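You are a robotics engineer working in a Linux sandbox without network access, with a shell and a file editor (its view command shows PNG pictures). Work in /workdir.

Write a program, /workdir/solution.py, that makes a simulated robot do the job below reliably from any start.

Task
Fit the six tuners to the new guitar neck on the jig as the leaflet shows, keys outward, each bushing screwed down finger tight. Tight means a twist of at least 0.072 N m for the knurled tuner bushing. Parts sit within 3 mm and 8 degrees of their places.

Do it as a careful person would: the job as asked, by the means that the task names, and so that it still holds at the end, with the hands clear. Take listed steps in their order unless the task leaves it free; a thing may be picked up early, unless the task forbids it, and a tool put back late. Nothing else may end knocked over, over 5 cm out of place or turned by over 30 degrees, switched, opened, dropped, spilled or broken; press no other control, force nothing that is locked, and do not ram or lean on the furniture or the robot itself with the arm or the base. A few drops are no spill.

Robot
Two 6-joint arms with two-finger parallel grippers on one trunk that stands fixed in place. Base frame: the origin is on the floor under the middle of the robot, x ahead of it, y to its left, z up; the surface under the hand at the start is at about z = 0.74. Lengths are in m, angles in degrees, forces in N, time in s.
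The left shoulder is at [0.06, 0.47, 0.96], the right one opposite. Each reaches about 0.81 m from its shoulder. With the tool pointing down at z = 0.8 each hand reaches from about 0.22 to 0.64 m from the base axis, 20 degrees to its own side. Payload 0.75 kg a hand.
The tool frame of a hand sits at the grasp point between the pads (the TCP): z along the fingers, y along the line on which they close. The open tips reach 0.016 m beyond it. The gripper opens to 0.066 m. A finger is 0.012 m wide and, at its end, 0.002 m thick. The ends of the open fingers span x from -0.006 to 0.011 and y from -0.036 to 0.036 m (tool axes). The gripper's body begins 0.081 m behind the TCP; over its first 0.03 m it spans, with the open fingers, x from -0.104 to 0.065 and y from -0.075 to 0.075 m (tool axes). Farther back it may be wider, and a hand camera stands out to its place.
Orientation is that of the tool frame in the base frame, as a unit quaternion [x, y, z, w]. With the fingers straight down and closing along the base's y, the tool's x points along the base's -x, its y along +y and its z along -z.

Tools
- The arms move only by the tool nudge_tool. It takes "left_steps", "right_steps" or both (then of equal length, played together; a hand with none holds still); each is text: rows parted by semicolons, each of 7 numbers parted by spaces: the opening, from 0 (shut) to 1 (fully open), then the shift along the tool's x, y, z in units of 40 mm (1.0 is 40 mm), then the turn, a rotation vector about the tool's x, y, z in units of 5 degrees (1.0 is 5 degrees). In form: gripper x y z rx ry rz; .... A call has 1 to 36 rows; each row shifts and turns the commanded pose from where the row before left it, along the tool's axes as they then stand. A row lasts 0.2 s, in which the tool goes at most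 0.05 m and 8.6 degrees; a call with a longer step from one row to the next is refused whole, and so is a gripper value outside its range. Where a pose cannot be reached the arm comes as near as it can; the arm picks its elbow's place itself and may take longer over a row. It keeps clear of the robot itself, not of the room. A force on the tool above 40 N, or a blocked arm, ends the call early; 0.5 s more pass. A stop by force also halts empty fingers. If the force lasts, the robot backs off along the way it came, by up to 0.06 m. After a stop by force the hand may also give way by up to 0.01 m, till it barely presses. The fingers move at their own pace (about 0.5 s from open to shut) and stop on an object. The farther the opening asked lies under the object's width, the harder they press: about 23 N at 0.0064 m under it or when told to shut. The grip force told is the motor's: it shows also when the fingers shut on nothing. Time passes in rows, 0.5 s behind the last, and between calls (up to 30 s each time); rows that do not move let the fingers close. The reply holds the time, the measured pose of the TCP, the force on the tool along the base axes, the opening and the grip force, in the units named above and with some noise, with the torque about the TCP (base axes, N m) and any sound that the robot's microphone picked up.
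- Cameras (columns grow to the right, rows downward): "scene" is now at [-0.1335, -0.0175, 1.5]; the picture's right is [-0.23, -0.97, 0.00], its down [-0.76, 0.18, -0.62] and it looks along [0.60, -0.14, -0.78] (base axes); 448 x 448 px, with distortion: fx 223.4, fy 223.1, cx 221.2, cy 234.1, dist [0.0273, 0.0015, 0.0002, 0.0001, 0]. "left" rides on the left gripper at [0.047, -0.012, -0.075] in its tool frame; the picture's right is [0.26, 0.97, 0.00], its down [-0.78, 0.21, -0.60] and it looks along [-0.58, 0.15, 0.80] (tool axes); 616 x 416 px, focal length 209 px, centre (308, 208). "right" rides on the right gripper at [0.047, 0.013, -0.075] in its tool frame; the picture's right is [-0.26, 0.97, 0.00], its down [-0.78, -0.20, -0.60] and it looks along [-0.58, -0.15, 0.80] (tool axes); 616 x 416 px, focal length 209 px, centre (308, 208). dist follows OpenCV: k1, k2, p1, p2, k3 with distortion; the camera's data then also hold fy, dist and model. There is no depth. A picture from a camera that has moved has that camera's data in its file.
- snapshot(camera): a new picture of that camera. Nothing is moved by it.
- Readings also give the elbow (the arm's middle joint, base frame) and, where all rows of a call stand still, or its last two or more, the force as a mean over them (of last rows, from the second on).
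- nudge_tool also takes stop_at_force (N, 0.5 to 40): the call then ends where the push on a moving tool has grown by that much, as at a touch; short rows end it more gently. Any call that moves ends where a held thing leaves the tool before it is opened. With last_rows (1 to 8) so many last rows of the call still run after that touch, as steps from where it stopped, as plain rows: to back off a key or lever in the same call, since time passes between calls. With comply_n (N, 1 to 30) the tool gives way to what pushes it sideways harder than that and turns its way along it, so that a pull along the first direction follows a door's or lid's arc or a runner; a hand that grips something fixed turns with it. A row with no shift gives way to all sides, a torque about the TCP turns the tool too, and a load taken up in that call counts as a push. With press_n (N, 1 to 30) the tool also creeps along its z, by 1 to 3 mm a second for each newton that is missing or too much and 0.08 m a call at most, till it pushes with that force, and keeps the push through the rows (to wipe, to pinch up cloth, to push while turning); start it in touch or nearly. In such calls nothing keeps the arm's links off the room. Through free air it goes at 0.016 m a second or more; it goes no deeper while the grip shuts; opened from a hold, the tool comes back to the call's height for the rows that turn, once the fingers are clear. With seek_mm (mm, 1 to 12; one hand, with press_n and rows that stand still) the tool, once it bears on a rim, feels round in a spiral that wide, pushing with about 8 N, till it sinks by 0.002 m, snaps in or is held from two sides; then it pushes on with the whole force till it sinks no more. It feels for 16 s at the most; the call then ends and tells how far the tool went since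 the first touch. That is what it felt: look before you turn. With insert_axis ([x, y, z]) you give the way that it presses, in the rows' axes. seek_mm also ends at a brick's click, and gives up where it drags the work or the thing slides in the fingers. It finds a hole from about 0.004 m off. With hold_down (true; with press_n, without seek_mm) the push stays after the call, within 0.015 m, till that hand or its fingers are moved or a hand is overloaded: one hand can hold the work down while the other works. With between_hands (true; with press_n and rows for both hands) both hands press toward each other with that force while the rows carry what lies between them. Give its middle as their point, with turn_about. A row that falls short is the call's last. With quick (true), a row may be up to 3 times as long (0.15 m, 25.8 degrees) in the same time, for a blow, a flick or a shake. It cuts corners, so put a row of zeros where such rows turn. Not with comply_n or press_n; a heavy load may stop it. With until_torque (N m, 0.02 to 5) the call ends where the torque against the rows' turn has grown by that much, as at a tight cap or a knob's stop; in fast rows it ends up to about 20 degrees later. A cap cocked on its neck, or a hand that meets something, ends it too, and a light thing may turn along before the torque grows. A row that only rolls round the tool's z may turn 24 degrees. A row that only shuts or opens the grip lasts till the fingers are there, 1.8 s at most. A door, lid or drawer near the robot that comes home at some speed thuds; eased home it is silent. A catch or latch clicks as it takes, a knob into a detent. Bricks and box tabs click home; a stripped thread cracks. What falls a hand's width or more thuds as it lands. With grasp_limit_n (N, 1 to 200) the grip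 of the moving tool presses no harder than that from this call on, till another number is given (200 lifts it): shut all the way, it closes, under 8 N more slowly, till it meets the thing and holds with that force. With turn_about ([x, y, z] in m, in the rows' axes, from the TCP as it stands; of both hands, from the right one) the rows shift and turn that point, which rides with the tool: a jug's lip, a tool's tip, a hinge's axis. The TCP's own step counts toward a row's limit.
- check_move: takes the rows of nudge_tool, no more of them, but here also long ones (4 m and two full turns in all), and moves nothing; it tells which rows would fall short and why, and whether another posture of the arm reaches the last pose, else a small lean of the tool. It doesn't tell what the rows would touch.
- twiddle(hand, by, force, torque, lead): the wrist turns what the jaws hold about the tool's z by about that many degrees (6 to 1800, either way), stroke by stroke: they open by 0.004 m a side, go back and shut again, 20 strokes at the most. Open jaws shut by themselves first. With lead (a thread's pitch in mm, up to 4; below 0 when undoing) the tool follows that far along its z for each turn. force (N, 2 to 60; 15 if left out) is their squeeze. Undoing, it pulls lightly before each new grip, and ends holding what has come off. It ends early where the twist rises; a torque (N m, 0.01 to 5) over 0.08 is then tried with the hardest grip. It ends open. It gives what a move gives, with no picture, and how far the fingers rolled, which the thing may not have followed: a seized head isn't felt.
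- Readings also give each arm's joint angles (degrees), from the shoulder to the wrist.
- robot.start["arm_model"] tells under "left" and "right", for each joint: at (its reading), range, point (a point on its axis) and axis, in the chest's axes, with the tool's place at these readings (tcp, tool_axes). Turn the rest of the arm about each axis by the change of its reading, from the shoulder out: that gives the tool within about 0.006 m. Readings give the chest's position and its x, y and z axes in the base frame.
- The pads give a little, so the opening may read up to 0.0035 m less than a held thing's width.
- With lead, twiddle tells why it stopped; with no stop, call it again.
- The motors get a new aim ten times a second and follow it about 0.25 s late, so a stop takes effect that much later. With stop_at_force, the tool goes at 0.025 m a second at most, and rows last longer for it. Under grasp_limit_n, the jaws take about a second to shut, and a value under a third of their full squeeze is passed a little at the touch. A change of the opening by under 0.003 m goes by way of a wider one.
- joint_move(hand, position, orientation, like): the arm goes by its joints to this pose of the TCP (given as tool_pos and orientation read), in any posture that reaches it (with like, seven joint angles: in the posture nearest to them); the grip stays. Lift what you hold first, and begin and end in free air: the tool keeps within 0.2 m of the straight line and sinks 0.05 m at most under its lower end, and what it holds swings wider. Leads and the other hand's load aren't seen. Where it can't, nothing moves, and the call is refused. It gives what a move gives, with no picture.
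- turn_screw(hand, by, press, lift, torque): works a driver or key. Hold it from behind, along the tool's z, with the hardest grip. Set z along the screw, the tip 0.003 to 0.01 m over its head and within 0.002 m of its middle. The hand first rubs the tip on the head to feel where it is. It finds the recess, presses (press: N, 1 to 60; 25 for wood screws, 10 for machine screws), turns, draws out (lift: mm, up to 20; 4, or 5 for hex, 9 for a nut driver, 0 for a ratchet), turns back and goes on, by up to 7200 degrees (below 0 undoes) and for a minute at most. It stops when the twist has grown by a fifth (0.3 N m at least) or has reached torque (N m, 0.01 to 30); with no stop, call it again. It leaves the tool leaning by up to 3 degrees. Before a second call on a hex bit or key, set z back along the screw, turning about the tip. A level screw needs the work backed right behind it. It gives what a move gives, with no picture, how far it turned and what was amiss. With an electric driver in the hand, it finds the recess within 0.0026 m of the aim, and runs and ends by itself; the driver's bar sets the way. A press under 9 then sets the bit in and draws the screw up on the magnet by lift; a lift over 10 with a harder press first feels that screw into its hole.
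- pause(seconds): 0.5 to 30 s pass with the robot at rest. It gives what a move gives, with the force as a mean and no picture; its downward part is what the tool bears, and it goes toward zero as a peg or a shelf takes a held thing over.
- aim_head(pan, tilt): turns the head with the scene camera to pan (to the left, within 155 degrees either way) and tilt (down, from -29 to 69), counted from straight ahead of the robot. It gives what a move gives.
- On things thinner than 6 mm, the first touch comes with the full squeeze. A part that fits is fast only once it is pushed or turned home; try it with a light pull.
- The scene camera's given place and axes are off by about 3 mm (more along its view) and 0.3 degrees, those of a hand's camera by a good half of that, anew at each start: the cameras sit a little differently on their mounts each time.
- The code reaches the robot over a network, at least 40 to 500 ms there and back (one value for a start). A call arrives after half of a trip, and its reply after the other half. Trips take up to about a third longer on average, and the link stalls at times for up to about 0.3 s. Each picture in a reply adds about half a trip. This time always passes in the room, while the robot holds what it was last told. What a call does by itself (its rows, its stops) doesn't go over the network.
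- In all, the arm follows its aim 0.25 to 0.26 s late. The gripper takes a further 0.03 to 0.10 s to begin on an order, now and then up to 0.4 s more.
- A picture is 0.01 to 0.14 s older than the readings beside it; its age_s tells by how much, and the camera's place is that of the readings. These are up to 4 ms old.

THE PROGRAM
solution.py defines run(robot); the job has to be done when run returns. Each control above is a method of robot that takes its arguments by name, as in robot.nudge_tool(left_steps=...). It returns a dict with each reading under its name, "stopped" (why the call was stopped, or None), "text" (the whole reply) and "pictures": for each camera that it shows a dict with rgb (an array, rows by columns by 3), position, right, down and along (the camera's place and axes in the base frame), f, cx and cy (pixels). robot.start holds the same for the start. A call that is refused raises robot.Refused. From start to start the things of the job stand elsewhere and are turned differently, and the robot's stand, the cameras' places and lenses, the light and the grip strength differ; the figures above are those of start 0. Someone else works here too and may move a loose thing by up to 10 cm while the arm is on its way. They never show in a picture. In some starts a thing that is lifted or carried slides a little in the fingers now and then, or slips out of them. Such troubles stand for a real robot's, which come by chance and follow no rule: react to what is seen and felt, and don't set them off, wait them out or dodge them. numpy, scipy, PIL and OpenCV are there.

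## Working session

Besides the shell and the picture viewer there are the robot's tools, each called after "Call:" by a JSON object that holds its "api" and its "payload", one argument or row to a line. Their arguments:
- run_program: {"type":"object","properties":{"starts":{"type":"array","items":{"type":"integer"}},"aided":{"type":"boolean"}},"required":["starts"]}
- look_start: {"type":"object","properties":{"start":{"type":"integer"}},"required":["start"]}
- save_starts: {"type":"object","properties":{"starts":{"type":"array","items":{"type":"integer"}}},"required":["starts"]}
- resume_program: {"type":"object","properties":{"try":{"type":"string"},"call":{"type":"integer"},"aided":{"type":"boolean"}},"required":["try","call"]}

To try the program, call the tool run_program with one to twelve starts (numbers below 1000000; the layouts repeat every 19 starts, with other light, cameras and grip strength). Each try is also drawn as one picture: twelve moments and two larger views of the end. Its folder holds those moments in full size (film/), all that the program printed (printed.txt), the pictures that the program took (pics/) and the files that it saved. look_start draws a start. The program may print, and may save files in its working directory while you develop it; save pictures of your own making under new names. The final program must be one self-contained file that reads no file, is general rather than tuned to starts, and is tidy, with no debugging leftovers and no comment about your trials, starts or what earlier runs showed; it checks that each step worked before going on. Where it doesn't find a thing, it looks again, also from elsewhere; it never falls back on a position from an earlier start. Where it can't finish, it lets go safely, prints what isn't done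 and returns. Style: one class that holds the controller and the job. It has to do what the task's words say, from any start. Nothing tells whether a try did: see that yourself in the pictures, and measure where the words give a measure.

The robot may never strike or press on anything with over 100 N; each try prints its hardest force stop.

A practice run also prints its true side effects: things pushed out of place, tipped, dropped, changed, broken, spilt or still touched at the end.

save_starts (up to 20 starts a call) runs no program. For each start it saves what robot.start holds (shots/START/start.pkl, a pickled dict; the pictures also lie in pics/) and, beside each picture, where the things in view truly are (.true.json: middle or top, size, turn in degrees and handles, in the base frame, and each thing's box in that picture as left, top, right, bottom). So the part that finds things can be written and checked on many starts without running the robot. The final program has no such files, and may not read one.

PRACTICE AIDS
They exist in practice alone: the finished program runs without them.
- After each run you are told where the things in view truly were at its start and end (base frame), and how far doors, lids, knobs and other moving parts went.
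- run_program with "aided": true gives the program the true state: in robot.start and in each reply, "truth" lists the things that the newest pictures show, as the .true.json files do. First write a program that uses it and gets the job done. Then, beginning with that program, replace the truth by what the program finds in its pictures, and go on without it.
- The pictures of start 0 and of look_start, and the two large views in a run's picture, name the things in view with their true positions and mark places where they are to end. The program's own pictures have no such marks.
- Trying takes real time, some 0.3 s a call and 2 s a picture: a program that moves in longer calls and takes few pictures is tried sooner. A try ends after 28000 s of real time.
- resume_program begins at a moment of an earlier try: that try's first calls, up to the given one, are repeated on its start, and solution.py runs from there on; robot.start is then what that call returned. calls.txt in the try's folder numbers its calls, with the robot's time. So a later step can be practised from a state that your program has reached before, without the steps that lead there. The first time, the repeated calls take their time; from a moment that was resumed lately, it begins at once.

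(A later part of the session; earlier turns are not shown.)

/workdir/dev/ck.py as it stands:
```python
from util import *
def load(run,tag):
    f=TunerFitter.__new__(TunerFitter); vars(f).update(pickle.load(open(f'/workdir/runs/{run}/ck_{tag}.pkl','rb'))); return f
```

```bash
cd /workdir; cat src/h_job.py
```

```text
    # ------------------------------------------------------------ searching

    def get_bearings(self):
        """Finds the jig, the board and the neck, and calibrates both arms on them."""
        if not self.parts:
            self.state, self.spread = np.zeros(len(FIRST_SPREAD)), FIRST_SPREAD.copy()
        view, sightings = self.overview(), Counter()
        for name, place in USUAL_PLACES.items():
            self.seek_landmark(view, name, frame(origin=place), (0.07, 0.11), 7 * DEG)
        self.forget(self.pose("board")[:3, 3])
        for hand, name, spot, reach, heading in FIRST_LOOKS:
            self.stand = self.pose("neck")
            target = carry(self.pose(name), np.r_[spot, 10] * MM)
            view = self.look_at(target, reach, hands=[hand], heading=heading * DEG)
            sightings.update(name for name, fit in view.agreement.items() if fit > 0.55)
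        for name in LANDMARKS:
            if sightings[name] < 3:
                raise Mishap(f"the {name} is not found")
        self.oriented = True
        self.find_parts("tuner", "bushing")

    def forget(self, near):
        """Begins the search anew, from a place outward."""
        odd, seen = np.zeros((2,) + SEARCH_GRID.shape[:2])
        self.search = Record(odd=odd, seen=seen, near=near, leads=[], spots=[], again=self.search is not None)

    def ground(self):
        """A grid of points just over the surfaces on which parts may lie."""
        points = carry(self.pose("jig"), SEARCH_GRID)
        points[..., 2] = self.terrain(parts=False)[cells(points)] + 7 * MM
        return points

    def scan(self, view):
        """Adds what stands out in a view to the search, leaving out the things that are known."""
        known, neck, points = view.hidden.copy(), 0 * view.hidden, self.ground()
        for body, pose in self.things(self.parts):
            small = [item for item in body.blocks + body.patches if np.ptp(item.corners, axis=0).max() < 38 * MM]
            paint(known, view, small, pose, 1, grow=2)
        paint(neck, view, SHAPES["neck"].blocks, self.pose("neck"), 1)
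        odd, seen = oddness(view, points, known)
        seen *= shows(view, project(view, points), neck) | (points[..., 2] > TABLE + 45 * MM)
        self.search.odd += odd * seen
        self.search.seen += seen

    def follow_lead(self):
        """Inspects the place that stands out most, or else looks where it has not; tells whether either is left."""
        search, points = self.search, self.ground()
        known = [core for part in self.parts for core in cores(part.kind, self.place_of(part))]
        likely = np.interp(points[..., 2] - TABLE, [0.03, 0.045, 0.065, 0.066], [1, 0.5, 0.5, 0])
        scores = cv2.GaussianBlur(search.odd / (search.seen + 5) * likely, (0, 0), 3)
        scores *= clear_of(points, known + search.leads, 15 * MM)
        blind = points[(cv2.blur(search.seen, (15, 15)) < 5) & (likely > 0) & clear_of(points, search.spots, 40 * MM)]
        if scores.max() > (0.24 if len(blind) else 0.12):
            search.leads.append(points.reshape(-1, 3)[scores.argmax()])
            self.inspect(search.leads[-1])
        elif len(blind):
            search.spots.append(blind[distance(blind, search.near).argmin()])
            self.look_at(search.spots[-1], 0.24, self.generator.normal(size=3) * 0.2 - UP)
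        else:
            return False
        return True

    def inspect(self, point):
        """Looks at a place closely from two sides, and notes the part that lies there."""
        sights = self.generator.normal(size=(2, 3)) * 0.2 * self.search.again - UP
        view = self.look_at(point, 0.13, sights[0])
        outward = unit((point - SHOULDER[view.camera]) * (1, 1, 0))
        views = [view, self.look_at(point, 0.13, outward + sights[1], [view.camera])]
        for view in views:
            self.screen(view, point)
        pose, fit, kind = max(((*self.recognise(views, kind, point), kind) for kind in SURE_FIT), key=SECOND)
        if fit > SURE_FIT[kind] and self.vacant(kind, pose):
            seat = self.seat_at(kind, pose)
            self.parts.append(Record(kind=kind, pose=pose, seat=seat, to_go=THREAD_TURN, tight=False))

    def vacant(self, kind, pose):
        """Whether a part at this pose would keep out of those that are known, but for a bushing on its post."""
        others = [cores(part.kind, self.place_of(part)) for part in self.parts
                  if part.kind == kind or self.bare(part) != "post"]
        return all(distance(cores(kind, pose)[:, None], other).min() > 9 * MM for other in others)

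    def seat_at(self, kind, pose):
        """The seat, if any, in which a part sits when it has this pose."""
        for seat in range(len(POCKETS)):
            place = self.seat_pose(kind, seat)
            step = step_to(place if kind == "tuner" else spun_like(place, pose), pose)
            if np.hypot(*step[:2]) < 3 * MM and step[2] < SEAT_SLACK[kind] and np.linalg.norm(step[3:]) < 8 * DEG:
                return seat
        return None

    def find_parts(self, *kinds):
        """Searches till six parts of these kinds are known, going over the table twice at most."""
        rounds = 0
        while rounds < 2 and any(sum(part.kind == kind for part in self.parts) < len(POCKETS) for kind in kinds):
            self.persevere()
            try:
                if not self.follow_lead():
                    self.forget(self.search.near)
                    rounds += 1
            except Mishap as mishap:
                self.complain(mishap)

    def lose(self, part):
        """Gives up what is known of a part and looks again where it was."""
        place = carry(self.place_of(part), MIDDLE[part.kind])
        self.parts = [other for other in self.parts if other is not part]
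        for arm in self.arms.values():
            arm.held = None if arm.held is part else arm.held
        self.forget(place)

    # ------------------------------------------------------------ handling the small parts

    def hover(self, hand, tool):
        """A pose back from a grasp, from which the camera sees the part between the open fingers."""
        tools = shifted(backed(tool), np.arange(0, 0.1, 0.005)[:, None] * UP)
        costs = self.tightness(hand, shifted(tools, -5 * MM * UP), FULL_OPENING, self.terrain())
        return tools[np.isfinite(costs).argmax()]

    def sight(self, hand, part):
        """Measures a loose part anew from where the hand is, and tells how far that has moved it."""
        view, before = self.look(hand), part.pose
        self.screen(view, before[:3, 3], part)
        pose, fit = self.rest_part([view], part.kind, before, self.terrain(parts=False))
        if fit < SURE_FIT[part.kind] - 0.04:
            self.lose(part)
            raise Mishap(f"a {part.kind} is not where it was")
        part.pose = spun_like(pose, before) if part.kind == "bushing" else pose
        return distance(*(carry(pose, SHAPES[part.kind].corners) for pose in (before, part.pose))).max()

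    def approach(self, hand, part, grasp):
        """Goes to just before a grasp and tells how far from its expected place the part shows there."""
        self.travel(hand, self.hover(hand, part.pose @ grasp), FULL_OPENING)
        return self.sight(hand, part)

    def seize(self, hand, part, grasp, opening):
        """Comes down round a part and shuts the fingers."""
        tool = part.pose @ grasp
        self.grip(hand, opening)
        if self.settle(hand, shifted(tool, 9 * MM * upward(tool)), 0.9 * MM) > 5 * MM:
            raise Mishap(f"the fingers do not get round a {part.kind}")
        self.sink(hand, (self.tool(hand) - tool)[:3, 3] @ upward(tool) - 1.2 * MM)
        self.grip(hand, 0, grasp_limit_n=200)
        part.grip, self.arms[hand].held = inverse(self.tool(hand)) @ part.pose, part

    def pick(self, part, leg, goal):
        """Takes a part from where it lies, and tells with which hand."""
        for _ in range(3):
            if self.approach(leg.hand, part, leg.grasp) < 4 * MM:
                break
            leg = self.route(part, goal)
        else:
            self.approach(leg.hand, part, leg.grasp)
        hand, width = leg.hand, PINCH_WIDTH[part.kind]
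        self.seize(hand, part, leg.grasp, width + GRIP_MARGIN)
        if abs(self.reply[hand + "_width"] - width) > 3 * MM:
            self.release(hand)
            self.lose(part)
            raise Mishap(f"the fingers missed a {part.kind}")
        self.rise(hand, 22 * MM)
        self.check_grip(hand, 2)
        return hand

    def dislodge(self, part):
        """Moves a part from where no good grasp gets at it to a clear place."""
        try:
            hand, grasp = self.any_grasp(part)
        except Mishap:
            self.lose(part)
            raise
        self.approach(hand, part, grasp)
        self.seize(hand, part, grasp, BULK_OPENING[part.kind])
        self.put_aside(hand)

    def check_grip(self, hand, doubt):
        """Makes sure by touch and by sight that a part is held, measures how, and gives the view."""
        self.check_hold(hand)
        view = self.look(hand)
        if all(self.measure_grip(hand, view, doubt * factor) < PART_FIT for factor in (1, 2.5, 4)):
            raise Mishap(f"the {self.arms[hand].held.kind} does not sit in the fingers as it should")
        return view

    def release(self, hand):
        part, opening = self.arms[hand].held, self.reply[hand + "_width"] + GRIP_MARGIN
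        part.pose, self.arms[hand].held = self.place_of(part), None
        self.grip(hand, opening)
        self.rise(hand, 30 * MM)

    def lower(self, hand, floor):
        """Sets down what a hand holds, from just over a floor, and lets go."""
        part, tool = self.arms[hand].held, self.tool(hand)
        gap = min(clearance(part.kind, self.place_of(part), floor), self.lowest(hand, tool) - floor[cells(tool[:3, 3])])
        self.arrive(hand, shifted(tool, (4 * MM - gap) * UP))
        self.sink(hand, self.tool(hand)[2, 3] - tool[2, 3] + gap + 1 * MM)
        self.release(hand)

    def set_down(self, hand, leg):
        """Leaves a part at a stop on its way, to take it again in another grasp."""
        part = self.arms[hand].held
        self.travel(hand, shifted(leg.tool, 15 * MM * UP))
        self.check_hold(hand)
        self.measure_grip(hand, self.look(hand), 1.5)
        self.lower(hand, self.terrain(part))
        miss = carry(part.pose, MIDDLE[part.kind]) - carry(leg.rest, MIDDLE[part.kind])
        part.pose = shifted(leg.rest, miss * (1, 1, 0))

    def put_aside(self, hand):
        """Frees a hand after a mishap: what it still holds is set down in a clear place."""
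        part = self.arms[hand].held
        if self.holds(hand):
            floor, tool = self.terrain(part), self.tool(hand)
            spots = self.clear_spots(part.kind, floor)
            height = tool[2, 3] - self.lowest(hand, tool) + 20 * MM
            tools = np.array([frame(about(2, angle * DEG) @ tool[:3, :3], spot + height * UP)
                              for spot in spots for angle in range(-90, 91, 30)])
            self.travel(hand, tools[self.strain(hand, tools).argmin()])
            self.lower(hand, floor)
        self.lose(part)

    def choose(self, parts, goal):
        """The part, if any, that is easiest to bring to a goal, and the first leg of its way."""
        for direct in (True, False):
            options = []
            for part in parts:
                with suppress(Mishap):
                    options.append((part, self.route(part, goal, direct=direct)))
            part, leg = min(options, key=lambda option: option[1].cost, default=(None, None))
            if leg and leg.cost < EASY_ROUTE + REGRASP:
                break
        return part, leg

    def fit_one(self, kind, seat):
        """Brings a part into a seat, setting it down on the way where the grasp or the hand has to change."""
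        self.find_parts(kind)
        loose = [part for part in self.parts if part.kind == kind and part.seat is None]
        if not loose:
            raise Mishap(f"a {kind} is missing")
        goal = shifted(self.seat_pose(kind, seat), RELEASE_HEIGHT[kind] * UP)
        part, leg = self.choose(loose, goal)
        if not leg:
            self.dislodge(loose[0])
            raise Mishap(f"a {kind} lay in a cramped place")
        for _ in range(6):
            hand = self.pick(part, leg, goal)
            leg = self.route(part, goal, hand)
            if leg.legs == 1:
                return self.insert(hand, leg.tool, seat)
            self.set_down(hand, leg)
            leg = self.route(part, goal)
        raise Mishap(f"a {kind} gets no nearer to its place")

    def offset(self, part, seat):
        return (self.place_of(part) - self.seat_pose(part.kind, seat))[:3, 3]

    def over_seat(self, part, seat, tool, shift):
        """The pose, much like a given one, of the hand that holds a part at a shift from its seat."""
        pose = self.seat_pose(part.kind, seat)
        if part.kind == "bushing":
            pose = spun_like(pose, tool @ part.grip)
        return shifted(pose, shift) @ inverse(part.grip)

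    def insert(self, hand, tool, seat):
        """Puts a tuner into its pocket or a bushing on its post, and makes sure that it sits there."""
        part = self.arms[hand].held
        self.travel(hand, self.over_seat(part, seat, tool, (RIM_HEIGHT[part.kind] + 11 * MM) * UP))
        self.feel_for_seat(hand, tool, seat)
        self.release(hand)
        part.seat, part.to_go = seat, THREAD_TURN
        self.grip(hand, FULL_OPENING)
        self.check_seat(part, self.look(hand))

    def feel_for_seat(self, hand, tool, seat):
        """Lowers a part into its seat; where it lands on the rim or beside it, tries the next likely spot."""
        part = self.arms[hand].held
        kind, rim, eye = part.kind, RIM_HEIGHT[part.kind], (tool @ self.arms[hand].mount)[:3, 3]
        spots, chances = aiming_spots(kind, carry(tool @ part.grip, PINCH_POINT[kind]) - eye)
        highest = rim
        for attempt in range(8):
            fits = self.check_grip(hand, 1).agreement
            if max(fits.get("jig", 0), fits.get("neck", 0)) < 0.35:
                self.oriented = self.neck_laid
                raise Mishap("the jig is not where it was")
            aim = spots[np.argmax(capture(kind, spots, spots) @ chances)]
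            self.settle(hand, self.over_seat(part, seat, tool, aim + (rim + 3.5 * MM) * UP), AIM[kind])
            start = self.offset(part, seat)
            self.sink(hand, start[2] - rim + PLUNGE[kind])
            self.jostle(0.3 * MM)
            self.check_hold(hand)
            self.measure_grip(hand, self.look(hand), 1)
            landing = self.offset(part, seat)
            if landing[2] < highest - ENTRY[kind] + 0.2 * MM * attempt and self.push_home(hand, seat):
                return
            highest = np.clip(landing[2] - 0.6 * MM, highest, rim + 2 * MM)
            chances *= 1 - 0.92 * capture(kind, spots, np.linspace(start, landing, 5)).max(0)
            self.rise(hand, rim + 10 * MM - min(self.offset(part, seat)[2], rim))
        raise Mishap(f"a {kind} does not go in")

    def push_home(self, hand, seat):
        """Lowers a part that seems to have entered its seat to where it can be let go; tells whether it got there."""
        part = self.arms[hand].held
        height = self.offset(part, seat)[2] - RELEASE_HEIGHT[part.kind]
        for _ in range(3):
            if height < 2 * MM:
                break
            self.sink(hand, min(height, 7 * MM))
            before, height = height, self.offset(part, seat)[2] - RELEASE_HEIGHT[part.kind]
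            if before - height < 0.4 * min(before, 7 * MM):
                return before < 3.5 * MM
        return height < 3.5 * MM

    def seated(self, part, view):
        """The pose in which a view shows a fitted part, if it shows it in its seat."""
        place, name = self.seat_pose(part.kind, part.seat), self.bare(part)
        self.screen(view, place[:3, 3], part)
        height, shifts, twists = SEAT_PLAY[name]
        pose, fit = self.match_part([view], name, shifted(place, height * MM * UP), looseness(shifts, twists))
        return pose if fit > SEAT_FIT[name] and self.seat_at(part.kind, pose) == part.seat else None

    def check_seat(self, part, view):
        """Makes sure that a part sits in its place, from a view or else from two closer ones, and gives its pose."""
        pose, point = self.seated(part, view), carry(self.place_of(part), MIDDLE[part.kind])
        for sight in (-UP, unit(point - SHOULDER[view.camera]) - UP):
            if pose is None:
                pose = self.seated(part, self.look_at(point, 0.13, sight))
        if pose is None:
            self.lose(part)
            raise Mishap(f"a {part.kind} does not sit in its place")
        return pose

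    def fitted(self, kind):
        """The parts of a kind that sit in their seats, by seat."""
        return {part.seat: part for part in self.parts if part.kind == kind and part.seat is not None}

    def check_seats(self, kind, view):
        for part in self.fitted(kind).values():
            self.check_seat(part, view)

    # ------------------------------------------------------------ the neck

    def neck_errors(self, goal):
        """How far the neck's head and heel are from where a pose puts them."""
        return carry(self.pose("neck"), NECK_ENDS) - carry(goal, NECK_ENDS)

    def watch_neck(self, doubt):
        """Measures with both cameras how the neck lies in the fingers."""
        neck, tool = self.arms["right"].held, self.tool("right")
        pose = tool @ neck.grip
        self.check_hold("right")
        for slide in (doubt, 3 * doubt + 2, 12):
            shifts, twists = (0.6, slide, slide), (0.5 * slide, 0.5, 0.2)
            self.expect("neck", pose, looseness(shifts, twists, pose[:3, :3], pose[:3, :3] @ NECK_BALANCE))
            if min(self.look(hand).agreement.get("neck", 1) for hand in HANDS[::-1]) > GOOD_FIT + 0.03:
                neck.grip = inverse(self.tool("right")) @ self.pose("neck")
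                return
        raise Mishap("the neck is not seen in the fingers")

    def neck_tool(self, pose, height):
        """The pose of the hand that holds the neck at a height over a pose."""
        return shifted(pose, height * MM * UP) @ inverse(self.arms["right"].held.grip)

    def watch_pockets(self):
        """Posts the left hand's camera beyond the pockets, and gives its view."""
        target = carry(self.pose("jig"), np.array([0, 215, 45]) * MM)
        view = self.look_at(target, 0.22, np.array([0, -1, -1.2]), ["left"])
        self.arms["left"].watching = True
        return view

    def take_neck(self):
        """Lifts the neck at its point of balance, while the left hand's camera watches."""
        if not self.arms["left"].watching:
            self.watch_pockets()
        grasps = frame(leaning(*lattice((-90, 90), np.arange(-35, 31, 5)).T * DEG), NECK_BALANCE)
        costs = sum(self.strain("right", pose @ grasps) for pose in (self.pose("neck"), self.neck_seat()))
        grasp = grasps[costs.argmin()]
        self.travel("right", shifted(self.pose("neck") @ grasp, 50 * MM * UP), FULL_OPENING)
        self.doubt("neck", sliding(1, 0.2))
        if self.look("right").agreement.get("neck", 0) < 0.55:
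            self.find_neck()
            raise Mishap("the neck is not where it was")
        self.settle("right", shifted(self.pose("neck") @ grasp, 14 * MM * UP), 1 * MM)
        self.sink("right", 13 * MM)
        self.grip("right", 0, grasp_limit_n=200)
        self.arms["right"].held = Record(kind="neck", grip=inverse(self.tool("right")) @ self.pose("neck"))
        self.neck_laid = False
        self.rise("right", 38 * MM)
        self.watch_neck(3)

    def carry_neck(self, goal):
        """Levels the neck just over the height of the posts, and carries it to above a pose."""
        def move(pose):
            self.glide("right", self.neck_tool(pose, 57))
            with suppress(Mishap):
                self.watch_neck(1.5)
            self.check_hold("right")

        for _ in range(3):
            now = self.pose("neck")
            move(frame(spun_like(self.stand, now)[:3, :3], np.r_[now[:2, 3], goal[2, 3]]))
            if self.neck_errors(goal)[:, 2].min() > 49 * MM:
                break
        move(goal)
        self.arms["right"].arrivals = 0

    def align_neck(self, height, tolerance):
        """Holds the neck at a height over its seat, with head and heel in line with it."""
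        for _ in range(4):
            ends = carry(self.arms["right"].held.grip, NECK_ENDS)
            self.settle("right", self.neck_tool(self.neck_seat(), height), 0.8 * MM, ends)
            self.watch_neck(1)
            if distance(self.neck_errors(self.neck_seat())[:, :2], 0).max() < tolerance:
                break

    def sink_neck(self, height):
        """Lowers the neck to a height over its seat, and tells how far above that its head or heel stays."""
        self.sink("right", self.neck_errors(self.neck_seat())[:, 2].mean() - height * MM)
        self.jostle(0.3 * MM)
        self.watch_neck(1)
        return self.neck_errors(self.neck_seat())[:, 2].max() - height * MM

    def let_neck_go(self):
        self.grip("right", FULL_OPENING)
        self.arms["right"].held = None
        self.rise("right", 50 * MM)

    def lay_neck(self):
        """Lays the neck over the posts, with its heel in the cradle."""
        self.check_seats("tuner", self.watch_pockets())
        self.take_neck()
        self.carry_neck(self.neck_seat())
        for _ in range(3):
            self.align_neck(39, 1.5 * MM)
            if self.sink_neck(22) < 5 * MM:
                break
        else:
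            raise Mishap("the neck does not go over the posts")
        for _ in range(5):
            self.align_neck(14, 1 * MM)
            if self.sink_neck(-3) < 5 * MM or self.sink_neck(-3) < 5 * MM:
                break
        else:
            raise Mishap("the neck does not go down")
        self.let_neck_go()
        self.check_neck()

    def check_neck(self):
        """Makes sure from both ends that the neck lies in its seat, with a post in each hole."""
        self.doubt("neck", looseness((1, 1, 1), (0.2, 0.5, 0.2)))
        view = self.look("left")
        self.arms["left"].watching = False
        self.check_seats("tuner", view)
        self.look_at(carry(self.neck_seat(), NECK_ENDS[1]), 0.18, hands=["right"])
        errors = self.neck_errors(self.neck_seat())
        if distance(errors.mean(0), 0) > 2.7 * MM or errors[:, 2].max() > 3.5 * MM:
            raise Mishap("the neck does not lie in its seat")
        self.neck_laid = True

    def find_neck(self):
        """Looks for the neck anew, first with the head's camera."""
        self.seek_landmark(self.overview(), "neck", shifted(self.stand, (0.07, 0, 0)), (0.08, 0.05), 7 * DEG)
        self.doubt("neck", looseness((8, 8, 10), (2, 6, 1)))
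        for spot, reach in (((0, -0.2, 0), 0.36), ((0, -0.05, 0), 0.22), ((0, -0.4, 0), 0.22)):
            self.look_at(carry(self.pose("neck"), spot), reach)

    def return_neck(self):
        """Frees the hand: if it still holds the neck, that goes back on its stand."""
        if self.holds("right"):
            self.jump("right", self.joints("right"))
            self.rise("right", 30 * MM)
            self.carry_neck(self.stand)
            self.settle("right", self.neck_tool(self.stand, 12), 1 * MM)
            self.sink("right", 14 * MM)
        self.let_neck_go()
        self.find_neck()

    def uncover_pockets(self):
        self.take_neck()
        self.return_neck()

    # ------------------------------------------------------------ screwing

    def stroke(self, hand, tools):
        """Takes a new hold of a bushing and turns it through tool poses; tells how far, if it kept its hold."""
        nearest = np.argmin([np.linalg.norm(step_to(self.tool(hand), tool)[3:]) for tool in tools])
        way_back = [self.readings_for(hand, tool) for tool in shifted(tools[nearest:0:-1], 7 * MM * UP)]
        self.arrive(hand, tools[0], way_back, opening=PINCH_WIDTH["bushing"] + GRIP_MARGIN)
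        before = self.tool(hand)
        self.follow(hand, [self.readings_for(hand, tool) for tool in shifted(tools[1:], -1.5 * MM * UP)],
                    opening=0, grasp_limit_n=SQUEEZE)
        gripped = abs(self.reply[hand + "_width"] - PINCH_WIDTH["bushing"]) < 2.5 * MM
        return -step_to(before, self.tool(hand))[5] * gripped

    def turn_bushing(self, hand, arc, pose, part):
        """Gives a bushing some strokes, short ones as it gets tight; tells whether the fingers kept their hold."""
        turned, free = 0, max(part.to_go, 0)
        for _ in range(7):
            lowered = shifted(pose, -THREAD_LENGTH * min(turned, free) / THREAD_TURN * UP)
            angle = self.stroke(hand, lowered @ central(arc, max(int(part.to_go / ARC_STEP), SHORT_STROKE)))
            turned, part.to_go = turned + angle, part.to_go - angle
            if angle == 0 or turned > 380 * DEG or part.to_go < -SPARE_TURN:
                break
        self.grip(hand, PINCH_WIDTH["bushing"] + GRIP_MARGIN)
        self.rise(hand, 25 * MM)
        self.jostle(0.3 * MM)
        return angle != 0

    def screw_down(self, part):
        """Turns a bushing till it is down on the neck, and on by a spare angle through which the fingers slip on it."""
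        hand, arc = self.stroke_arc(part)
        self.travel(hand, shifted(self.place_of(part) @ arc[len(arc) // 2], 25 * MM * UP), FULL_OPENING)
        for slack in np.linspace(1.3, 2.1, 16) * MM:
            pose = self.check_seat(part, self.look(hand))
            height = (pose - self.place_of(part))[2, 3]
            if height > slack:
                part.to_go = max(part.to_go, min((height - slack) / THREAD_LENGTH, 1) * THREAD_TURN)
            if part.to_go < -SPARE_TURN:
                part.tight = True
                return
            if not self.turn_bushing(hand, arc, frame(self.place_of(part)[:3, :3], pose[:3, 3]), part):
                arc = central(arc, SHORT_STROKE)
        raise Mishap("a bushing does not go down")

    # ------------------------------------------------------------ the job

    def inspect_work(self):
        """Takes a last look at the neck and the bushings."""
        self.check_seats("bushing", self.look_at(carry(self.pose("neck"), (0, -0.04, 0.02)), 0.15))
        self.inspected = True

    def free_seat(self, kind):
        return min(set(range(len(POCKETS))) - set(self.fitted(kind)), default=None)

    def free_hands(self):
        """Puts down what the hands hold after a mishap."""
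        for hand, arm in self.arms.items():
            if arm.held and arm.held.kind == "neck":
                self.return_neck()
            elif arm.held:
                self.put_aside(hand)

    def next_step(self):
        """The first thing that is still to do, in the order of the leaflet."""
        if any(arm.held for arm in self.arms.values()):
            return self.free_hands
        if not self.oriented:
            return self.get_bearings
        if not self.neck_laid:
            if self.pockets_covered():
                return self.uncover_pockets
            if self.free_seat("tuner") is not None:
                return partial(self.fit_one, "tuner", self.free_seat("tuner"))
            return self.lay_neck
        for part in self.fitted("bushing").values():
            if not part.tight:
                return partial(self.screw_down, part)
        if self.free_seat("bushing") is not None:
            return partial(self.fit_one, "bushing", self.free_seat("bushing"))
        return None if self.inspected else self.inspect_work

    def complain(self, mishap):
        print(f"Mishap: {mishap}.")
        self.setbacks += 1
        self.patience -= 1

    def persevere(self):
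        """Gives up after too many mishaps, in a row or in all, or after too long a time."""
        if self.patience < 0 or self.setbacks > 12 or self.reply["t"] > TIME_LIMIT:
            raise Defeat

    def attempt(self, step):
        try:
            step()
        except (Mishap, ArithmeticError, ValueError, cv2.error) as mishap:
            self.complain(mishap)

    def work(self):
        """Does the job, puts down what the hands still hold, withdraws them, and tells what is not done."""
        with suppress(Defeat):
            while step := self.next_step():
                self.persevere()
                progress = self.progress()
                self.attempt(step)
                if self.progress() > progress:
                    self.setbacks = 0
        self.attempt(self.free_hands)
        for hand in HANDS:
            self.attempt(partial(self.park, hand))
        self.report()

    def progress(self):
        return sum(self.tally().values())

    def tally(self):
        return {"tuners fitted": len(self.fitted("tuner")), "necks laid": int(self.neck_laid),
                "bushings put on": len(self.fitted("bushing")),
                "bushings tight": sum(part.tight for part in self.fitted("bushing").values())}

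    def report(self):
        if self.inspected:
            print("Done: the six tuners are fitted and their bushings are tight.")
        else:
            print("Not finished:", ", ".join(f"{count} {what}" for what, count in self.tally().items()))


def run(robot):
    TunerFitter(robot).work()
```

```bash
cd /workdir; cat dev/harness.py dev/x14.py dev/t27.py; cat tools/lg.sh
```

```text
import resource, os, pickle, time, traceback, copy
np.set_printoptions(precision=2, suppress=True, linewidth=200)
KIND={'machine head tuner':'tuner','knurled tuner bushing':'bushing','tuner jig':'jig','tuner board':'board','new guitar neck':'neck'}
def tpose(t):
    k=KIND[t['name']]; R=about(2,(t['yaw']+90)*DEG); c=np.array(t['centre'],float)
    if k=='tuner': return frame(R,c-R@[.0135,0,0]+[0,0,t['foot_top_z'][0]-c[2]])
    return frame(R,[c[0],c[1],t['foot_top_z'][0]])
def fmt(s): return '(%s | %s)'%(' '.join('%.1f'%(x/MM) for x in s[:3]),' '.join('%.1f'%(x/DEG) for x in s[3:]))
def brief(a):
    if isinstance(a,Record) and hasattr(a,'kind'): return '%s@%s/%.0f'%(a.kind,np.round(a.pose[:3,3]/MM).astype(int),tilt(a.pose)/DEG)
    if isinstance(a,np.ndarray) and a.shape==(4,4): return '%s/%.0f'%(np.round(a[:3,3]/MM).astype(int),180-tilt(a)/DEG)
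    if isinstance(a,np.ndarray) and a.shape==(3,): return str(np.round(a/MM,1))
    if isinstance(a,np.ndarray) and a.size>50: return 'map'
    if isinstance(a,Record) and hasattr(a,'legs'): return 'leg(%s n%d c%.1f %s)'%(a.hand,a.legs,a.cost,brief(a.tool))
    if isinstance(a,Record) and hasattr(a,'image'): return 'view%d'%a.number
    if isinstance(a,(float,np.floating)): return '%.4g'%a
    if isinstance(a,(tuple,list)): return '['+' '.join(map(brief,a[:6]))+']'
    return str(a)[:60]
T0=time.time()
class Spy:
    def __init__(s,robot,dev): s.r=robot; s.dev=dev; s.start=robot.start; s.Refused=robot.Refused
    def __getattr__(s,name):
        def f(**k):
            d=s.dev; d.calls+=1; r=getattr(s.r,name)(**k)
            if 'truth' in r: d.truth=r['truth']
            if 't' in r: d.t=r['t']
            if name!='snapshot':
                h='left' if 'left_steps' in k or k.get('hand')=='left' else 'right'
                extra=[l for l in r['text'].split('\n') if not l.startswith(('left','right','chest','t:','head'))]
                extra=[l for l in extra if not l.startswith('stops so')]
                if 'short' in r['text'] and not extra: extra=[l for l in r['text'].split('\n') if 'short' in l]
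                if r['stopped'] or extra: d.note('  !',name,*(extra or [r['stopped']]))
                d.replies.append((d.calls,name,k,{a:b for a,b in r.items() if a not in('pictures','truth','text')}))
            return r
        return f
class Dev(TunerFitter):
    TRACE=()
    def __init__(s,robot):
        s.calls=0; s.t=0; s.views=[]; s.replies=[]; s.truth=robot.start.get('truth'); s.depth=0; s.npic=0; s.folder=os.getcwd()
        s.logf=open('log.txt','w'); ck=globals().get('RESUME')
        if ck and 't' in robot.start and robot.start['t']>1:
            s.robot,s.reply=Spy(robot,s),robot.start; s.restore('/workdir/runs/'+(ck if isinstance(ck,str) else ck(robot.start['t'],int(s.folder.split('start')[-1].split('_')[0])))+'.pkl')
        else: super().__init__(Spy(robot,s))
    def note(s,*a): print('%4d %4.0f %4.0f'%(s.calls,s.t,time.time()-T0),' '*s.depth,*a,file=s.logf,flush=True)
    def snapshot(s,camera):
        v=super().snapshot(camera); s.npic+=1; v.number=s.npic; s.flush(); s.last=v; return v
    def flush(s):
        v=getattr(s,'last',None)
        if v is not None:
            s.views.append(dict(number=v.number,camera=v.camera,pose=v.pose,tool=getattr(v,'tool',None),focal=v.focal,centre=v.centre,call=s.calls,
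                width=s.reply.get(v.camera+'_width'),joints=getattr(v,'joints',None),truth=getattr(v,'truth',None),**getattr(v,'then',{})))
        s.last=None
    def mark(s,v):
        v.truth=s.truth; v.then=dict(marks={n:s.pose(n) for n in s.origins},parts=[(p.kind,s.place_of(p),p.seat) for p in s.parts],agreement=dict(getattr(v,'agreement',{})),
                    held=[i for i,p in enumerate(s.parts) if any(a.held is p for a in s.arms.values())])
    def order(s,control,**k):
        if getattr(s,'last',None) is not None and not hasattr(s.last,'then'): s.mark(s.last)
        return super().order(control,**k)
    def look(s,camera):
        t=time.process_time(); v=super().look(camera); s.note('look',v.number,camera,' '.join('%s%.2f'%(n[0],a) for n,a in v.agreement.items()),'%.1fs'%(time.process_time()-t)); return v
    def match_part(s,*a,**k):
        s.last_seated=r=super().match_part(*a,**k); return r
    def checkpoint(s,tag):
        D={k:v for k,v in vars(s).items() if k not in('robot','logf','views','replies','last','folder','npic','reply','search','last_stroke')}
        pickle.dump(D,open('ck_%s.pkl'%tag,'wb')); s.note('CHECKPOINT',tag,'cpu %.0f rss %d'%(time.process_time(),resource.getrusage(0).ru_maxrss/1024),s.tj())
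    def complain(s,e):
        if not isinstance(e,Mishap): s.note('CRASH',traceback.format_exc())
        s.note('COMPLAIN',e); super().complain(e)
    def attempt(s,step):
        r=super().attempt(step); s.checkpoint(str(s.calls)); s.finish(); return r
    def restore(s,path):
        vars(s).update(pickle.load(open(path,'rb'))); s.depth=0; s.forget(s.pose('board')[:3,3])
    def finish(s):
        if getattr(s,'last',None) is not None and not hasattr(s.last,'then'): s.mark(s.last)
        s.flush(); pickle.dump(dict(views=s.views,replies=s.replies),open('views.pkl','wb'))
    def true_part(s,kind,near):
        c=[t for t in s.truth or [] if KIND.get(t['name'])==kind]
        return min(c,key=lambda t:distance(t['centre'],near)) if c else None
    def tr(s,part):
        t=s.true_part(part.kind,carry(s.place_of(part),MIDDLE[part.kind])); return '%s yaw %s tilt %s z %s'%(t['centre'],t['yaw'],t['tilt'],t['foot_top_z']) if t else '-'
    def tj(s):
        t=[t for t in s.truth or [] if t['name']=='tuner jig']; return 'jig %s yaw %s'%(t[0]['centre'],t[0]['yaw']) if t else '-'
    def tn(s):
        t=[t for t in s.truth or [] if t['name']=='new guitar neck']; return '%s yaw %s tilt %s z %s'%(t[0]['centre'],t[0]['yaw'],t[0]['tilt'],t[0]['foot_top_z']) if t else '-'
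def traced(name):
    inner=getattr(TunerFitter,name)
    def f(s,*a,**k):
        quiet=name in('arrive','sight','measure_grip','route','grip','recognise','rest_part','seated','watch_neck','stroke','stroke_arc')
        t0=time.process_time()
        if not quiet: s.note(name,*map(brief,a))
        s.depth+=1
        try: r=inner(s,*a,**k)
        except Mishap as e:
            if not hasattr(e,'told'): e.told=1; s.note('MISHAP',name,e)
            raise
        finally: s.depth-=1
        if name=='arrive': s.arrived=s.tool(a[0])
        if quiet:
            more=''
            if name=='measure_grip': g=s.arms[a[0]].held; more='pinch %s axis %s'%(brief(carry(g.grip,PINCH_POINT[g.kind])),g.grip[:3,2].round(3)*100)
            if name=='grip': more='width %.1f force %.1f'%(s.reply[a[0]+'_width']/MM,s.reply[a[0]+'_finger_force'])
            if name=='seated': more='fit %.2f '%s.last_seated[1]+fmt(step_to(s.seat_pose(a[0].kind,a[0].seat),s.last_seated[0]))+' truth '+s.tr(a[0])
            if name=='watch_neck': more=str((s.neck_errors(s.neck_seat()).ravel()/MM).round(1))+' hold '+fmt(step_to(frame(leaning(90*DEG,0),NECK_BALANCE),inverse(s.arms['right'].held.grip)))+' '+s.tn()
            if name=='arrive': a=a[:2]; more=fmt(step_to(a[1],s.tool(a[0])))
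            if name=='stroke':
                h=a[0]; rp,b,e=s.reply,s.arrived,s.tool(h); t=s.true_part('bushing',e[:3,3]); more='deg %.0f tq %.2f w %.1f/%.0f start %s end %s yaw %s z %s'%(r/DEG,rp[h+'_ft_torque'][2],rp[h+'_width']/MM,rp[h+'_finger_force'],brief(b[:3,3]-a[1][0][:3,3]),brief(e[:3,3]-a[1][-1][:3,3]),t and t['yaw'],t and t['foot_top_z'][0]); a=a[:1]
            if name=='sight': more=brief(a[1].pose)+' truth '+s.tr(a[1])
            if name=='stroke_arc': more='%d deg, lean %.0f'%(ARC_STEP/DEG*(len(r[1])-1),180-tilt(r[1][0])/DEG); a=()
            if name=='route': more='%.1fs'%(time.process_time()-t0)
            if name!='rest_part': s.note(name,*map(brief,a),'->',brief(r) if name!='stroke' else '',more)
        return r
    setattr(Dev,name,f)
for _n in 'arrive sight measure_grip route grip pick release park inspect recognise rest_part seated fit_one insert set_down put_aside lose forget lay_neck screw_down sink watch_neck stroke take_neck carry_neck align_neck sink_neck check_neck find_neck return_neck stroke_arc uncover_pockets get_bearings inspect_work turn_bushing push_home'.split():
    if hasattr(TunerFitter,_n): traced(_n)
def run(robot):
    d=Dev(robot)
    try: experiment(d)
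    except Exception: d.note(traceback.format_exc()); print(traceback.format_exc()[-400:])
    finally: d.finish()
def experiment(d):
    d.work()
from ck import *
def parts_from(run,near):
    V=pickle.load(open('/workdir/runs/%s/views.pkl'%run,'rb'))['views']; out=[]
    for v in V:
        for k,p,s in v.get('parts',[]):
            if k=='bushing' and s is None and distance(p[:2,3],near)<0.02 and not any(np.allclose(p,q) for q in out): out.append(p)
    return out
def ascii(f,c):
    T=f.terrain(parts=False)
    for x in np.arange(-45,46,6): print(' '.join('%2d'%round((T[cells(np.array([c[0]+x*MM,c[1]+y*MM]))]-TABLE)/MM) for y in np.arange(-45,46,6)))
for run,tag,pos,tl,seat in (('024_start92',1249,(.492,-.019,.745),69,5),('024_start85',1184,(.522,.071,.755),180,4),('024_start85',2732,(.510,.075,.755),180,4)):
    f=load(run,tag); f.setbacks=0
    for a in f.arms.values(): a.held=None
    print(run,'stand',f.stand[:3,3],'jig',f.pose('jig')[:3,3]); ascii(f,pos)
    for yaw in (82,262) if tl<170 else (0,):
        part=Record(kind='bushing',pose=frame(about(2,yaw*DEG)@about(1,tl*DEG),pos),seat=None); f.parts.append(part)
        first,_=f.ease('bushing',part.pose,GRASPS['bushing'].poses,f.terrain(part)); print(yaw,'clear',clearance('bushing',part.pose,f.terrain(part))/MM,np.isfinite(first).sum(1),first.min())
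        try: l=f.route(part,shifted(f.seat_pose('bushing',seat),7*MM*UP)); print(l.hand,l.legs,l.cost)
        except Mishap as e: print(e)
        f.parts.pop()
#!/bin/bash
# lg.sh run from to [extra grep -v]
awk -v a=$2 -v b=$3 '$1>=a && $1<=b' /workdir/runs/$1/log.txt | grep -v "arrive\|look \|park\| grip \|rest_part\|^ \[\|forget\|no way\| release\| sink ${4:+\|$4}" | sed 's/  */ /g' | cut -c1-170
```

```bash
cd /workdir; cat src/g_plan.py; grep -n "def aiming_spots" -A22 src/*.py; grep -n "def capture" -A10 src/*.py; grep -n "AIMING\|BULK_OPENING\|^AIM\|^ENTRY\|^PLUNGE\|^RIM_HEIGHT\|^RELEASE_HEIGHT" src/*.py
```

```text
    # ------------------------------------------------------------ planning

    def things(self, parts):
        """The shapes and poses of the landmarks and of some parts."""
        landmarks = [(SHAPES[name], self.pose(name)) for name in LANDMARKS]
        return landmarks + [(SHAPES[part.kind], self.place_of(part)) for part in parts]

    def terrain(self, without=None, parts=True):
        """A map of the heights of all that stands on the table, a millimetre to a cell."""
        things = self.things([part for part in self.parts if parts and part is not without])
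        things += [(SHAPES["stand"], self.stand), (SHAPES["leaflet"], self.pose("jig"))]
        heights = np.full(MAP_SIZE, TABLE, np.float32)
        for corners in sorted((carry(pose, item.corners) for body, pose in things for item in body.blocks),
                              key=lambda corners: corners[:, 2].max()):
            cv2.fillConvexPoly(heights, cv2.convexHull(np.stack(cells(corners)[::-1], 1)), float(corners[:, 2].max()))
        return cv2.dilate(heights, np.ones((4, 4)))

    def rough_readings(self, hand, tools):
        errors = self.state[SLOTS[hand]]
        return backward(hand, shifted(tools, -errors[FRAME_TERMS][:3])) - errors[:6]

    def strain(self, hand, tools):
        """How awkward tool poses are for an arm; endless where it cannot take them."""
        costs = np.full(tools.shape[:-2], np.inf)
        lean = np.pi - tilt(tools)
        likely = lean < 62 * DEG
        joints = self.rough_readings(hand, tools[likely])
        room = np.minimum(leeway(joints), leeway(self.rough_readings(hand, shifted(tools[likely], 0.05 * UP))))
        awkward = (0.5 * (lean[likely] / (45 * DEG)) ** 2 + np.exp(-room / (4 * DEG))
                   + 2 * np.exp(-(joints[:, 2] - 37 * DEG) / (10 * DEG)) + 0.15 * (joints[:, 5] / np.pi * 2) ** 2
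                   + 0.5 * np.maximum(tools[likely][:, 2, 0], 0) + 4 * tools[likely][:, 2, 1] ** 2)
        able = (room > 0) & (abs(tools[likely][:, 2, 1]) < 0.45)
        near = able & (tools[likely][:, 0, 3] < 0.4)
        read = forward(hand, joints[near])[0]
        able[near] = np.minimum(beam_gap(hand, read), beam_gap(hand, backed(read))) > BEAM_GAP
        costs[likely] = np.where(able, awkward, np.inf)
        return costs

    def tightness(self, hand, tools, opening, terrain):
        """How near tool poses bring a hand to the terrain; endless where it would touch."""
        points, margins = hand_points(hand, opening)
        costs = np.zeros(len(tools))
        for first in range(0, len(tools), 200):
            places = carry(tools[first:first + 200], points)
            gaps = (places[..., 2] - terrain[cells(places)] - margins).min(1)
            costs[first:first + 200] = np.where(gaps > -0.3 * MM, 0.7 * np.exp(-abs(gaps) / (3 * MM)), np.inf)
        return costs

    def burden(self, hand, tools, opening, terrain=None):
        """The whole cost of tool poses: their strain and, given a terrain, their tightness."""
        costs = self.strain(hand, tools)
        able = np.isfinite(costs)
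        if terrain is not None:
            costs[able] += self.tightness(hand, tools[able], opening, terrain)
        return costs

    def ease(self, kind, pose, grasps, terrain=None):
        """For each hand and grasp, the cost of its best turn at a part's pose, and which turn that is."""
        tools = pose @ grasps
        costs = np.array([self.burden(hand, tools, PINCH_WIDTH[kind] + GRIP_MARGIN, terrain) for hand in HANDS])
        return costs.min(2), costs.argmin(2)

    def clear_spots(self, kind, terrain):
        """Level places with room for a part: some in reach of both arms, and some in easy reach of each."""
        uneven = cv2.morphologyEx(terrain, cv2.MORPH_GRADIENT, np.ones((3, 3))) > 0.5 * MM
        spots = carry(self.pose("jig"), lattice(np.arange(-0.23, 0.1, 0.01), np.arange(0.05, 0.7, 0.01), [0]))
        spots[:, 2] = terrain[cells(spots)]
        room = cv2.distanceTransform(np.uint8(~uneven), cv2.DIST_L2, 5)[cells(spots)] * MM
        fit = (room > STOP_ROOM[kind]) & (spots[:, 2] < TABLE + (JIG_TOP + 1) * MM)
        spots, cramp = spots[fit], 3 * np.maximum(STOP_ROOM[kind] + 20 * MM - room[fit], 0)
        reaches, chosen = np.array([distance(spots[:, :2], SHOULDER[hand][:2]) for hand in HANDS]), []
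        for scores, count in ((reaches.max(0), 4), (abs(reaches[0] - 0.43), 2), (abs(reaches[1] - 0.43), 1)):
            apart = (spot for spot in spots[np.argsort(scores + cramp)] if clear_of(spot, chosen, 0.045))
            for spot in islice(apart, count):
                chosen.append(spot)
        return chosen

    def stops(self, part, terrain):
        """Where a part can be left on the way: for each stop its pose at rest, then others that drop into it."""
        rests, now = [np.eye(3)], self.place_of(part) if part.pose is None else part.pose
        if tilt(now) > 60 * DEG:
            rests += [now[:3, :3]] + [about(1, 90 * DEG)] * (part.kind == "bushing")
        stops, spots = [], self.clear_spots(part.kind, terrain)
        for rest in rests:
            slants = [np.eye(3)]
            if tilt(now) > 60 * DEG and part.kind == "tuner" and rest[2, 2] == 1:
                slants += [about(axis, angle * DEG) for axis in (0, 1) for angle in (-20, 20)]
            if part.kind == "bushing" and abs(rest[2, 2]) < 0.01:
                slants += [about(1, angle * DEG) for angle in (-15, 15)]
            turns = np.arange(1 if part.kind == "bushing" and abs(rest[2, 2]) > 0.9 else 24) * 15 * DEG
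            poses = grounded(part.kind, frame(about(2, turns)[:, None] @ rest @ np.array(slants)))
            stops += [stop for spot in spots for stop in shifted(poses, spot)]
        return stops

    def route(self, part, goal, holder=None, direct=False):
        """The first leg of the easiest way to bring a part to its goal: hand, grasp, and where to set it down."""
        kind, terrain = part.kind, self.terrain(part) - min(self.setbacks, 2) * MM
        grasps = GRASPS[kind].poses
        extra = GRASPS[kind].costs + self.generator.uniform(0, 0.4 * min(self.setbacks, 3), len(grasps))
        if holder:
            own = frame(about(2, np.arange(grasps.shape[1]) * 15 * DEG)) @ inverse(part.grip)
            grasps, extra = np.vstack([grasps, own[None]]), np.r_[extra, -REGRASP / 2]
            first, turns = np.full((2, len(grasps)), np.inf), np.zeros((2, len(grasps)), int)
            first[HANDS.index(holder), -1], terrain = 0, terrain - 1.5 * MM
        else:
            first, turns = self.ease(kind, part.pose, grasps, terrain)

        def tables(stop, terrain=None):
            costs = np.array([self.ease(kind, pose, grasps, terrain)[0].ravel() for pose in stop])
            return np.minimum(costs[0], costs.min(0) + SLANT), costs[0]

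        stops, checked, extra, first = [goal[None]], {0}, np.tile(extra, 2), first.ravel()
        unseen = np.tile(UNSEEN[kind] * np.maximum(grasps[:, 0, 2, 0] - 0.1, 0)
                         + GRAZING[kind] * np.maximum(130 * DEG - tilt(grasps[:, 0]), 0), 2)
        both = [tables(stops[0], terrain) + unseen]
        if (first + both[0][0] + extra).min() > EASY_ROUTE and not direct:
            stops += self.stops(part, terrain)
            both += [tables(stop) for stop in stops[1:]]
        put, take = np.swapaxes(both, 0, 1)
        while True:
            remaining = np.r_[0, np.full(len(stops) - 1, np.inf)]
            for _ in range(4):
                onward = (put + remaining[:, None]).min(0) + extra
                remaining[1:] = (take[1:] + onward).min(1) + REGRASP
            if not np.isfinite((first + onward).min()):
                raise Mishap(f"there is no way to take a {kind} to its place")
            lead = np.argmin(first + onward)
            way = [np.argmin(put[:, lead] + remaining)]
            while way[-1] and len(way) < 5:
                way.append(np.argmin(put[:, np.argmin(take[way[-1]] + onward)] + remaining))
            if checked.issuperset(way):
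                break
            for stop in set(way) - checked:
                put[stop], take[stop] = tables(stops[stop], terrain)
                checked.add(stop)
        (side, index), stop = divmod(lead, len(grasps)), stops[way[0]]
        eases = np.array([self.ease(kind, pose, grasps[index:index + 1], terrain) for pose in stop])
        costs, there = eases[:, :, side, 0].T
        slant = np.argmin(costs + SLANT * (np.arange(len(stop)) > 0))
        return Record(hand=HANDS[side], grasp=grasps[index, turns[side, index]], legs=len(way), rest=stop[0],
                      tool=stop[slant] @ grasps[index, int(there[slant])], cost=(first + onward).min())

    def any_grasp(self, part):
        """A hand and a grasp that can lift a part out of a cramped place, by whatever sides are free."""
        headings, leans, aside, depth = lattice(np.arange(0, 360, 10), np.arange(-40, 57, 6), (-3, 0, 3), (0, 2, 4)).T
        tools = frame(leaning(headings * DEG, leans * DEG), carry(part.pose, BULK_POINT[part.kind])) @ pad(aside, depth)
        terrain, choices = self.terrain() - 1.5 * MM, []
        for hand in HANDS:
            costs = self.burden(hand, tools, BULK_OPENING[part.kind], terrain)
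            costs += self.generator.uniform(0, 0.8, len(tools)) + 0.1 * abs(aside) - 0.4 * depth
            choices.append((costs.min(), hand, inverse(part.pose) @ tools[costs.argmin()]))
        return cheapest(choices, f"a {part.kind} is out of reach")

    def stroke_arc(self, part):
        """The hand and the tool poses, in a bushing's seat, of the easiest clockwise stroke on it."""
        terrain, seat, choices = self.terrain(part), self.seat_pose("bushing", part.seat), []
        headings = np.arange(0, -540, -ARC_STEP / DEG) * DEG
        for lean in np.array([0, 12, 22, 30, 37, 43, 48, 53, -12, -22, -30, -37]) * DEG:
            aside = np.full(len(headings), np.sign(lean) * np.interp(abs(lean) / DEG, (0, 22, 48), (0, 1, 4.2)))
            depth = (2.4 - (5 - abs(aside)) * abs(np.sin(lean))) / np.cos(lean)
            arc = pinch("bushing", headings, lean, aside, depth)
            for hand in HANDS:
                costs = self.burden(hand, seat @ arc, PINCH_WIDTH["bushing"] + GRIP_MARGIN, terrain)
                for steps in (24, 20, 16, 13, 11, 9, 8, 7, 6, 5, 4, 3, 2):
                    worst = np.lib.stride_tricks.sliding_window_view(costs, steps + 1).max(1)
                    choices.append((worst.min() + 10 / steps, hand, arc[worst.argmin():][:steps + 1]))
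        return cheapest(choices, "there is no room to turn a bushing")

    def vantage(self, hands, target, reach, sight, heading):
        """The hand and the tool pose from which a point is best seen from a distance, about along a sight line."""
        headings, leans, farther = lattice(FULL_CIRCLE - np.pi, np.arange(-30, 61, 10) * DEG, (1, 1.2, 1.45, 1.8)).T
        terrain, choices = np.maximum(self.terrain(), TABLE + 50 * MM), []
        for hand in hands:
            mount = self.arms[hand].mount
            spots = carry(mount, reach * farther[:, None] * unit(np.array([0, -0.55, 1])))
            tools = frame(leaning(headings, leans), target) @ frame(origin=-spots)
            lines = unit(target - carry(tools, mount[:3, 3]))
            costs = self.strain(hand, tools) + self.arms[hand].parked
            costs += 8 * (1 - lines @ unit(sight)) + 3 * (farther - 1)
            if heading is not None:
                costs += 2 * (1 - np.cos(headings - heading))
            best = np.argsort(costs)[:400]
            costs = costs[best] + self.tightness(hand, shifted(tools[best], -10 * MM * UP), FULL_OPENING, terrain)
            choices.append((costs.min(), hand, tools[best[costs.argmin()]]))
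        return cheapest(choices, "a place is out of sight")

    def look_at(self, target, reach, sight=-UP, hands=HANDS, heading=None):
        hand, tool = self.vantage(hands, target, reach, sight, heading)
        self.travel(hand, tool, FULL_OPENING)
        view = self.look(hand)
        self.scan(view)
        return view
src/b_shapes.py:314:def aiming_spots(kind, sight):
src/b_shapes.py-315-    """Shifts by which the aim at a seat may be off, mostly along the line of sight, and their chances."""
src/b_shapes.py-316-    draws, along = lattice(*[np.linspace(-3.2, 3.2, 21)] * 2), unit(sight * (1, 1, 0))
src/b_shapes.py-317-    shifts = (draws * AIMING_ERROR[kind] + AIMING_BIAS[kind]) @ [along, np.cross(UP, along)]
src/b_shapes.py-318-    return shifts, (1 + (draws ** 2).sum(1) / 5) ** -3.5
src/b_shapes.py-319-
src/b_shapes.py-320-
src/b_shapes.py-321-def capture(kind, spots, landings):
src/b_shapes.py-322-    """How likely a part goes in from each of some landings, for each spot at which its seat may be."""
src/b_shapes.py-323-    return np.exp(-(distance(spots[:, :2], landings[:, None, :2]) / CAPTURE[kind]) ** 4)
src/b_shapes.py-324-
src/b_shapes.py-325-
src/b_shapes.py-326-def askew(pose):
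src/b_shapes.py-327-    """How far a part's axis is from the vertical, be it upright or upside down."""
src/b_shapes.py-328-    return np.minimum(tilt(pose), np.pi - tilt(pose))
src/b_shapes.py-329-
src/b_shapes.py-330-
src/b_shapes.py-331-def levelled(kind, pose, heights):
src/b_shapes.py-332-    """A nearly level pose of a part, set flat on the surface that lies nearest to its foot."""
src/b_shapes.py-333-    pose = swung(pose, np.cross(pose[:3, 2], UP * np.sign(pose[2, 2])), carry(pose, SHAPES[kind].corners.mean(0)))
src/b_shapes.py-334-    corners = carry(pose, SHAPES[kind].corners)
src/b_shapes.py-335-    drops = heights[cells(corners)] - corners[:, 2].min()
src/b_shapes.py-336-    return shifted(pose, drops[abs(drops).argmin()] * UP)
src/b_shapes.py:321:def capture(kind, spots, landings):
src/b_shapes.py-322-    """How likely a part goes in from each of some landings, for each spot at which its seat may be."""
src/b_shapes.py-323-    return np.exp(-(distance(spots[:, :2], landings[:, None, :2]) / CAPTURE[kind]) ** 4)
src/b_shapes.py-324-
src/b_shapes.py-325-
src/b_shapes.py-326-def askew(pose):
src/b_shapes.py-327-    """How far a part's axis is from the vertical, be it upright or upside down."""
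src/b_shapes.py-328-    return np.minimum(tilt(pose), np.pi - tilt(pose))
src/b_shapes.py-329-
src/b_shapes.py-330-
src/b_shapes.py-331-def levelled(kind, pose, heights):
src/b_shapes.py:261:BULK_OPENING = dict(tuner=40 * MM, bushing=28 * MM)
src/b_shapes.py:270:RIM_HEIGHT = dict(tuner=POCKET_WALL * MM, bushing=22.6 * MM)
src/b_shapes.py:271:PLUNGE = dict(tuner=5.5 * MM, bushing=8.5 * MM)
src/b_shapes.py:272:ENTRY = dict(tuner=1.6 * MM, bushing=3.3 * MM)
src/b_shapes.py:274:AIMING_ERROR = dict(tuner=np.array([0.7, 0.55]) * MM, bushing=np.array([1.7, 0.7]) * MM)
src/b_shapes.py:275:AIMING_BIAS = dict(tuner=0, bushing=np.array([0.45, 0]) * MM)
src/b_shapes.py:277:RELEASE_HEIGHT = dict(tuner=0, bushing=7 * MM)
src/b_shapes.py:285:AIM = dict(tuner=0.4 * MM, bushing=0.6 * MM)
src/b_shapes.py:317:    shifts = (draws * AIMING_ERROR[kind] + AIMING_BIAS[kind]) @ [along, np.cross(UP, along)]
src/g_plan.py:150:            costs = self.burden(hand, tools, BULK_OPENING[part.kind], terrain)
src/h_job.py:172:        self.seize(hand, part, grasp, BULK_OPENING[part.kind])
```

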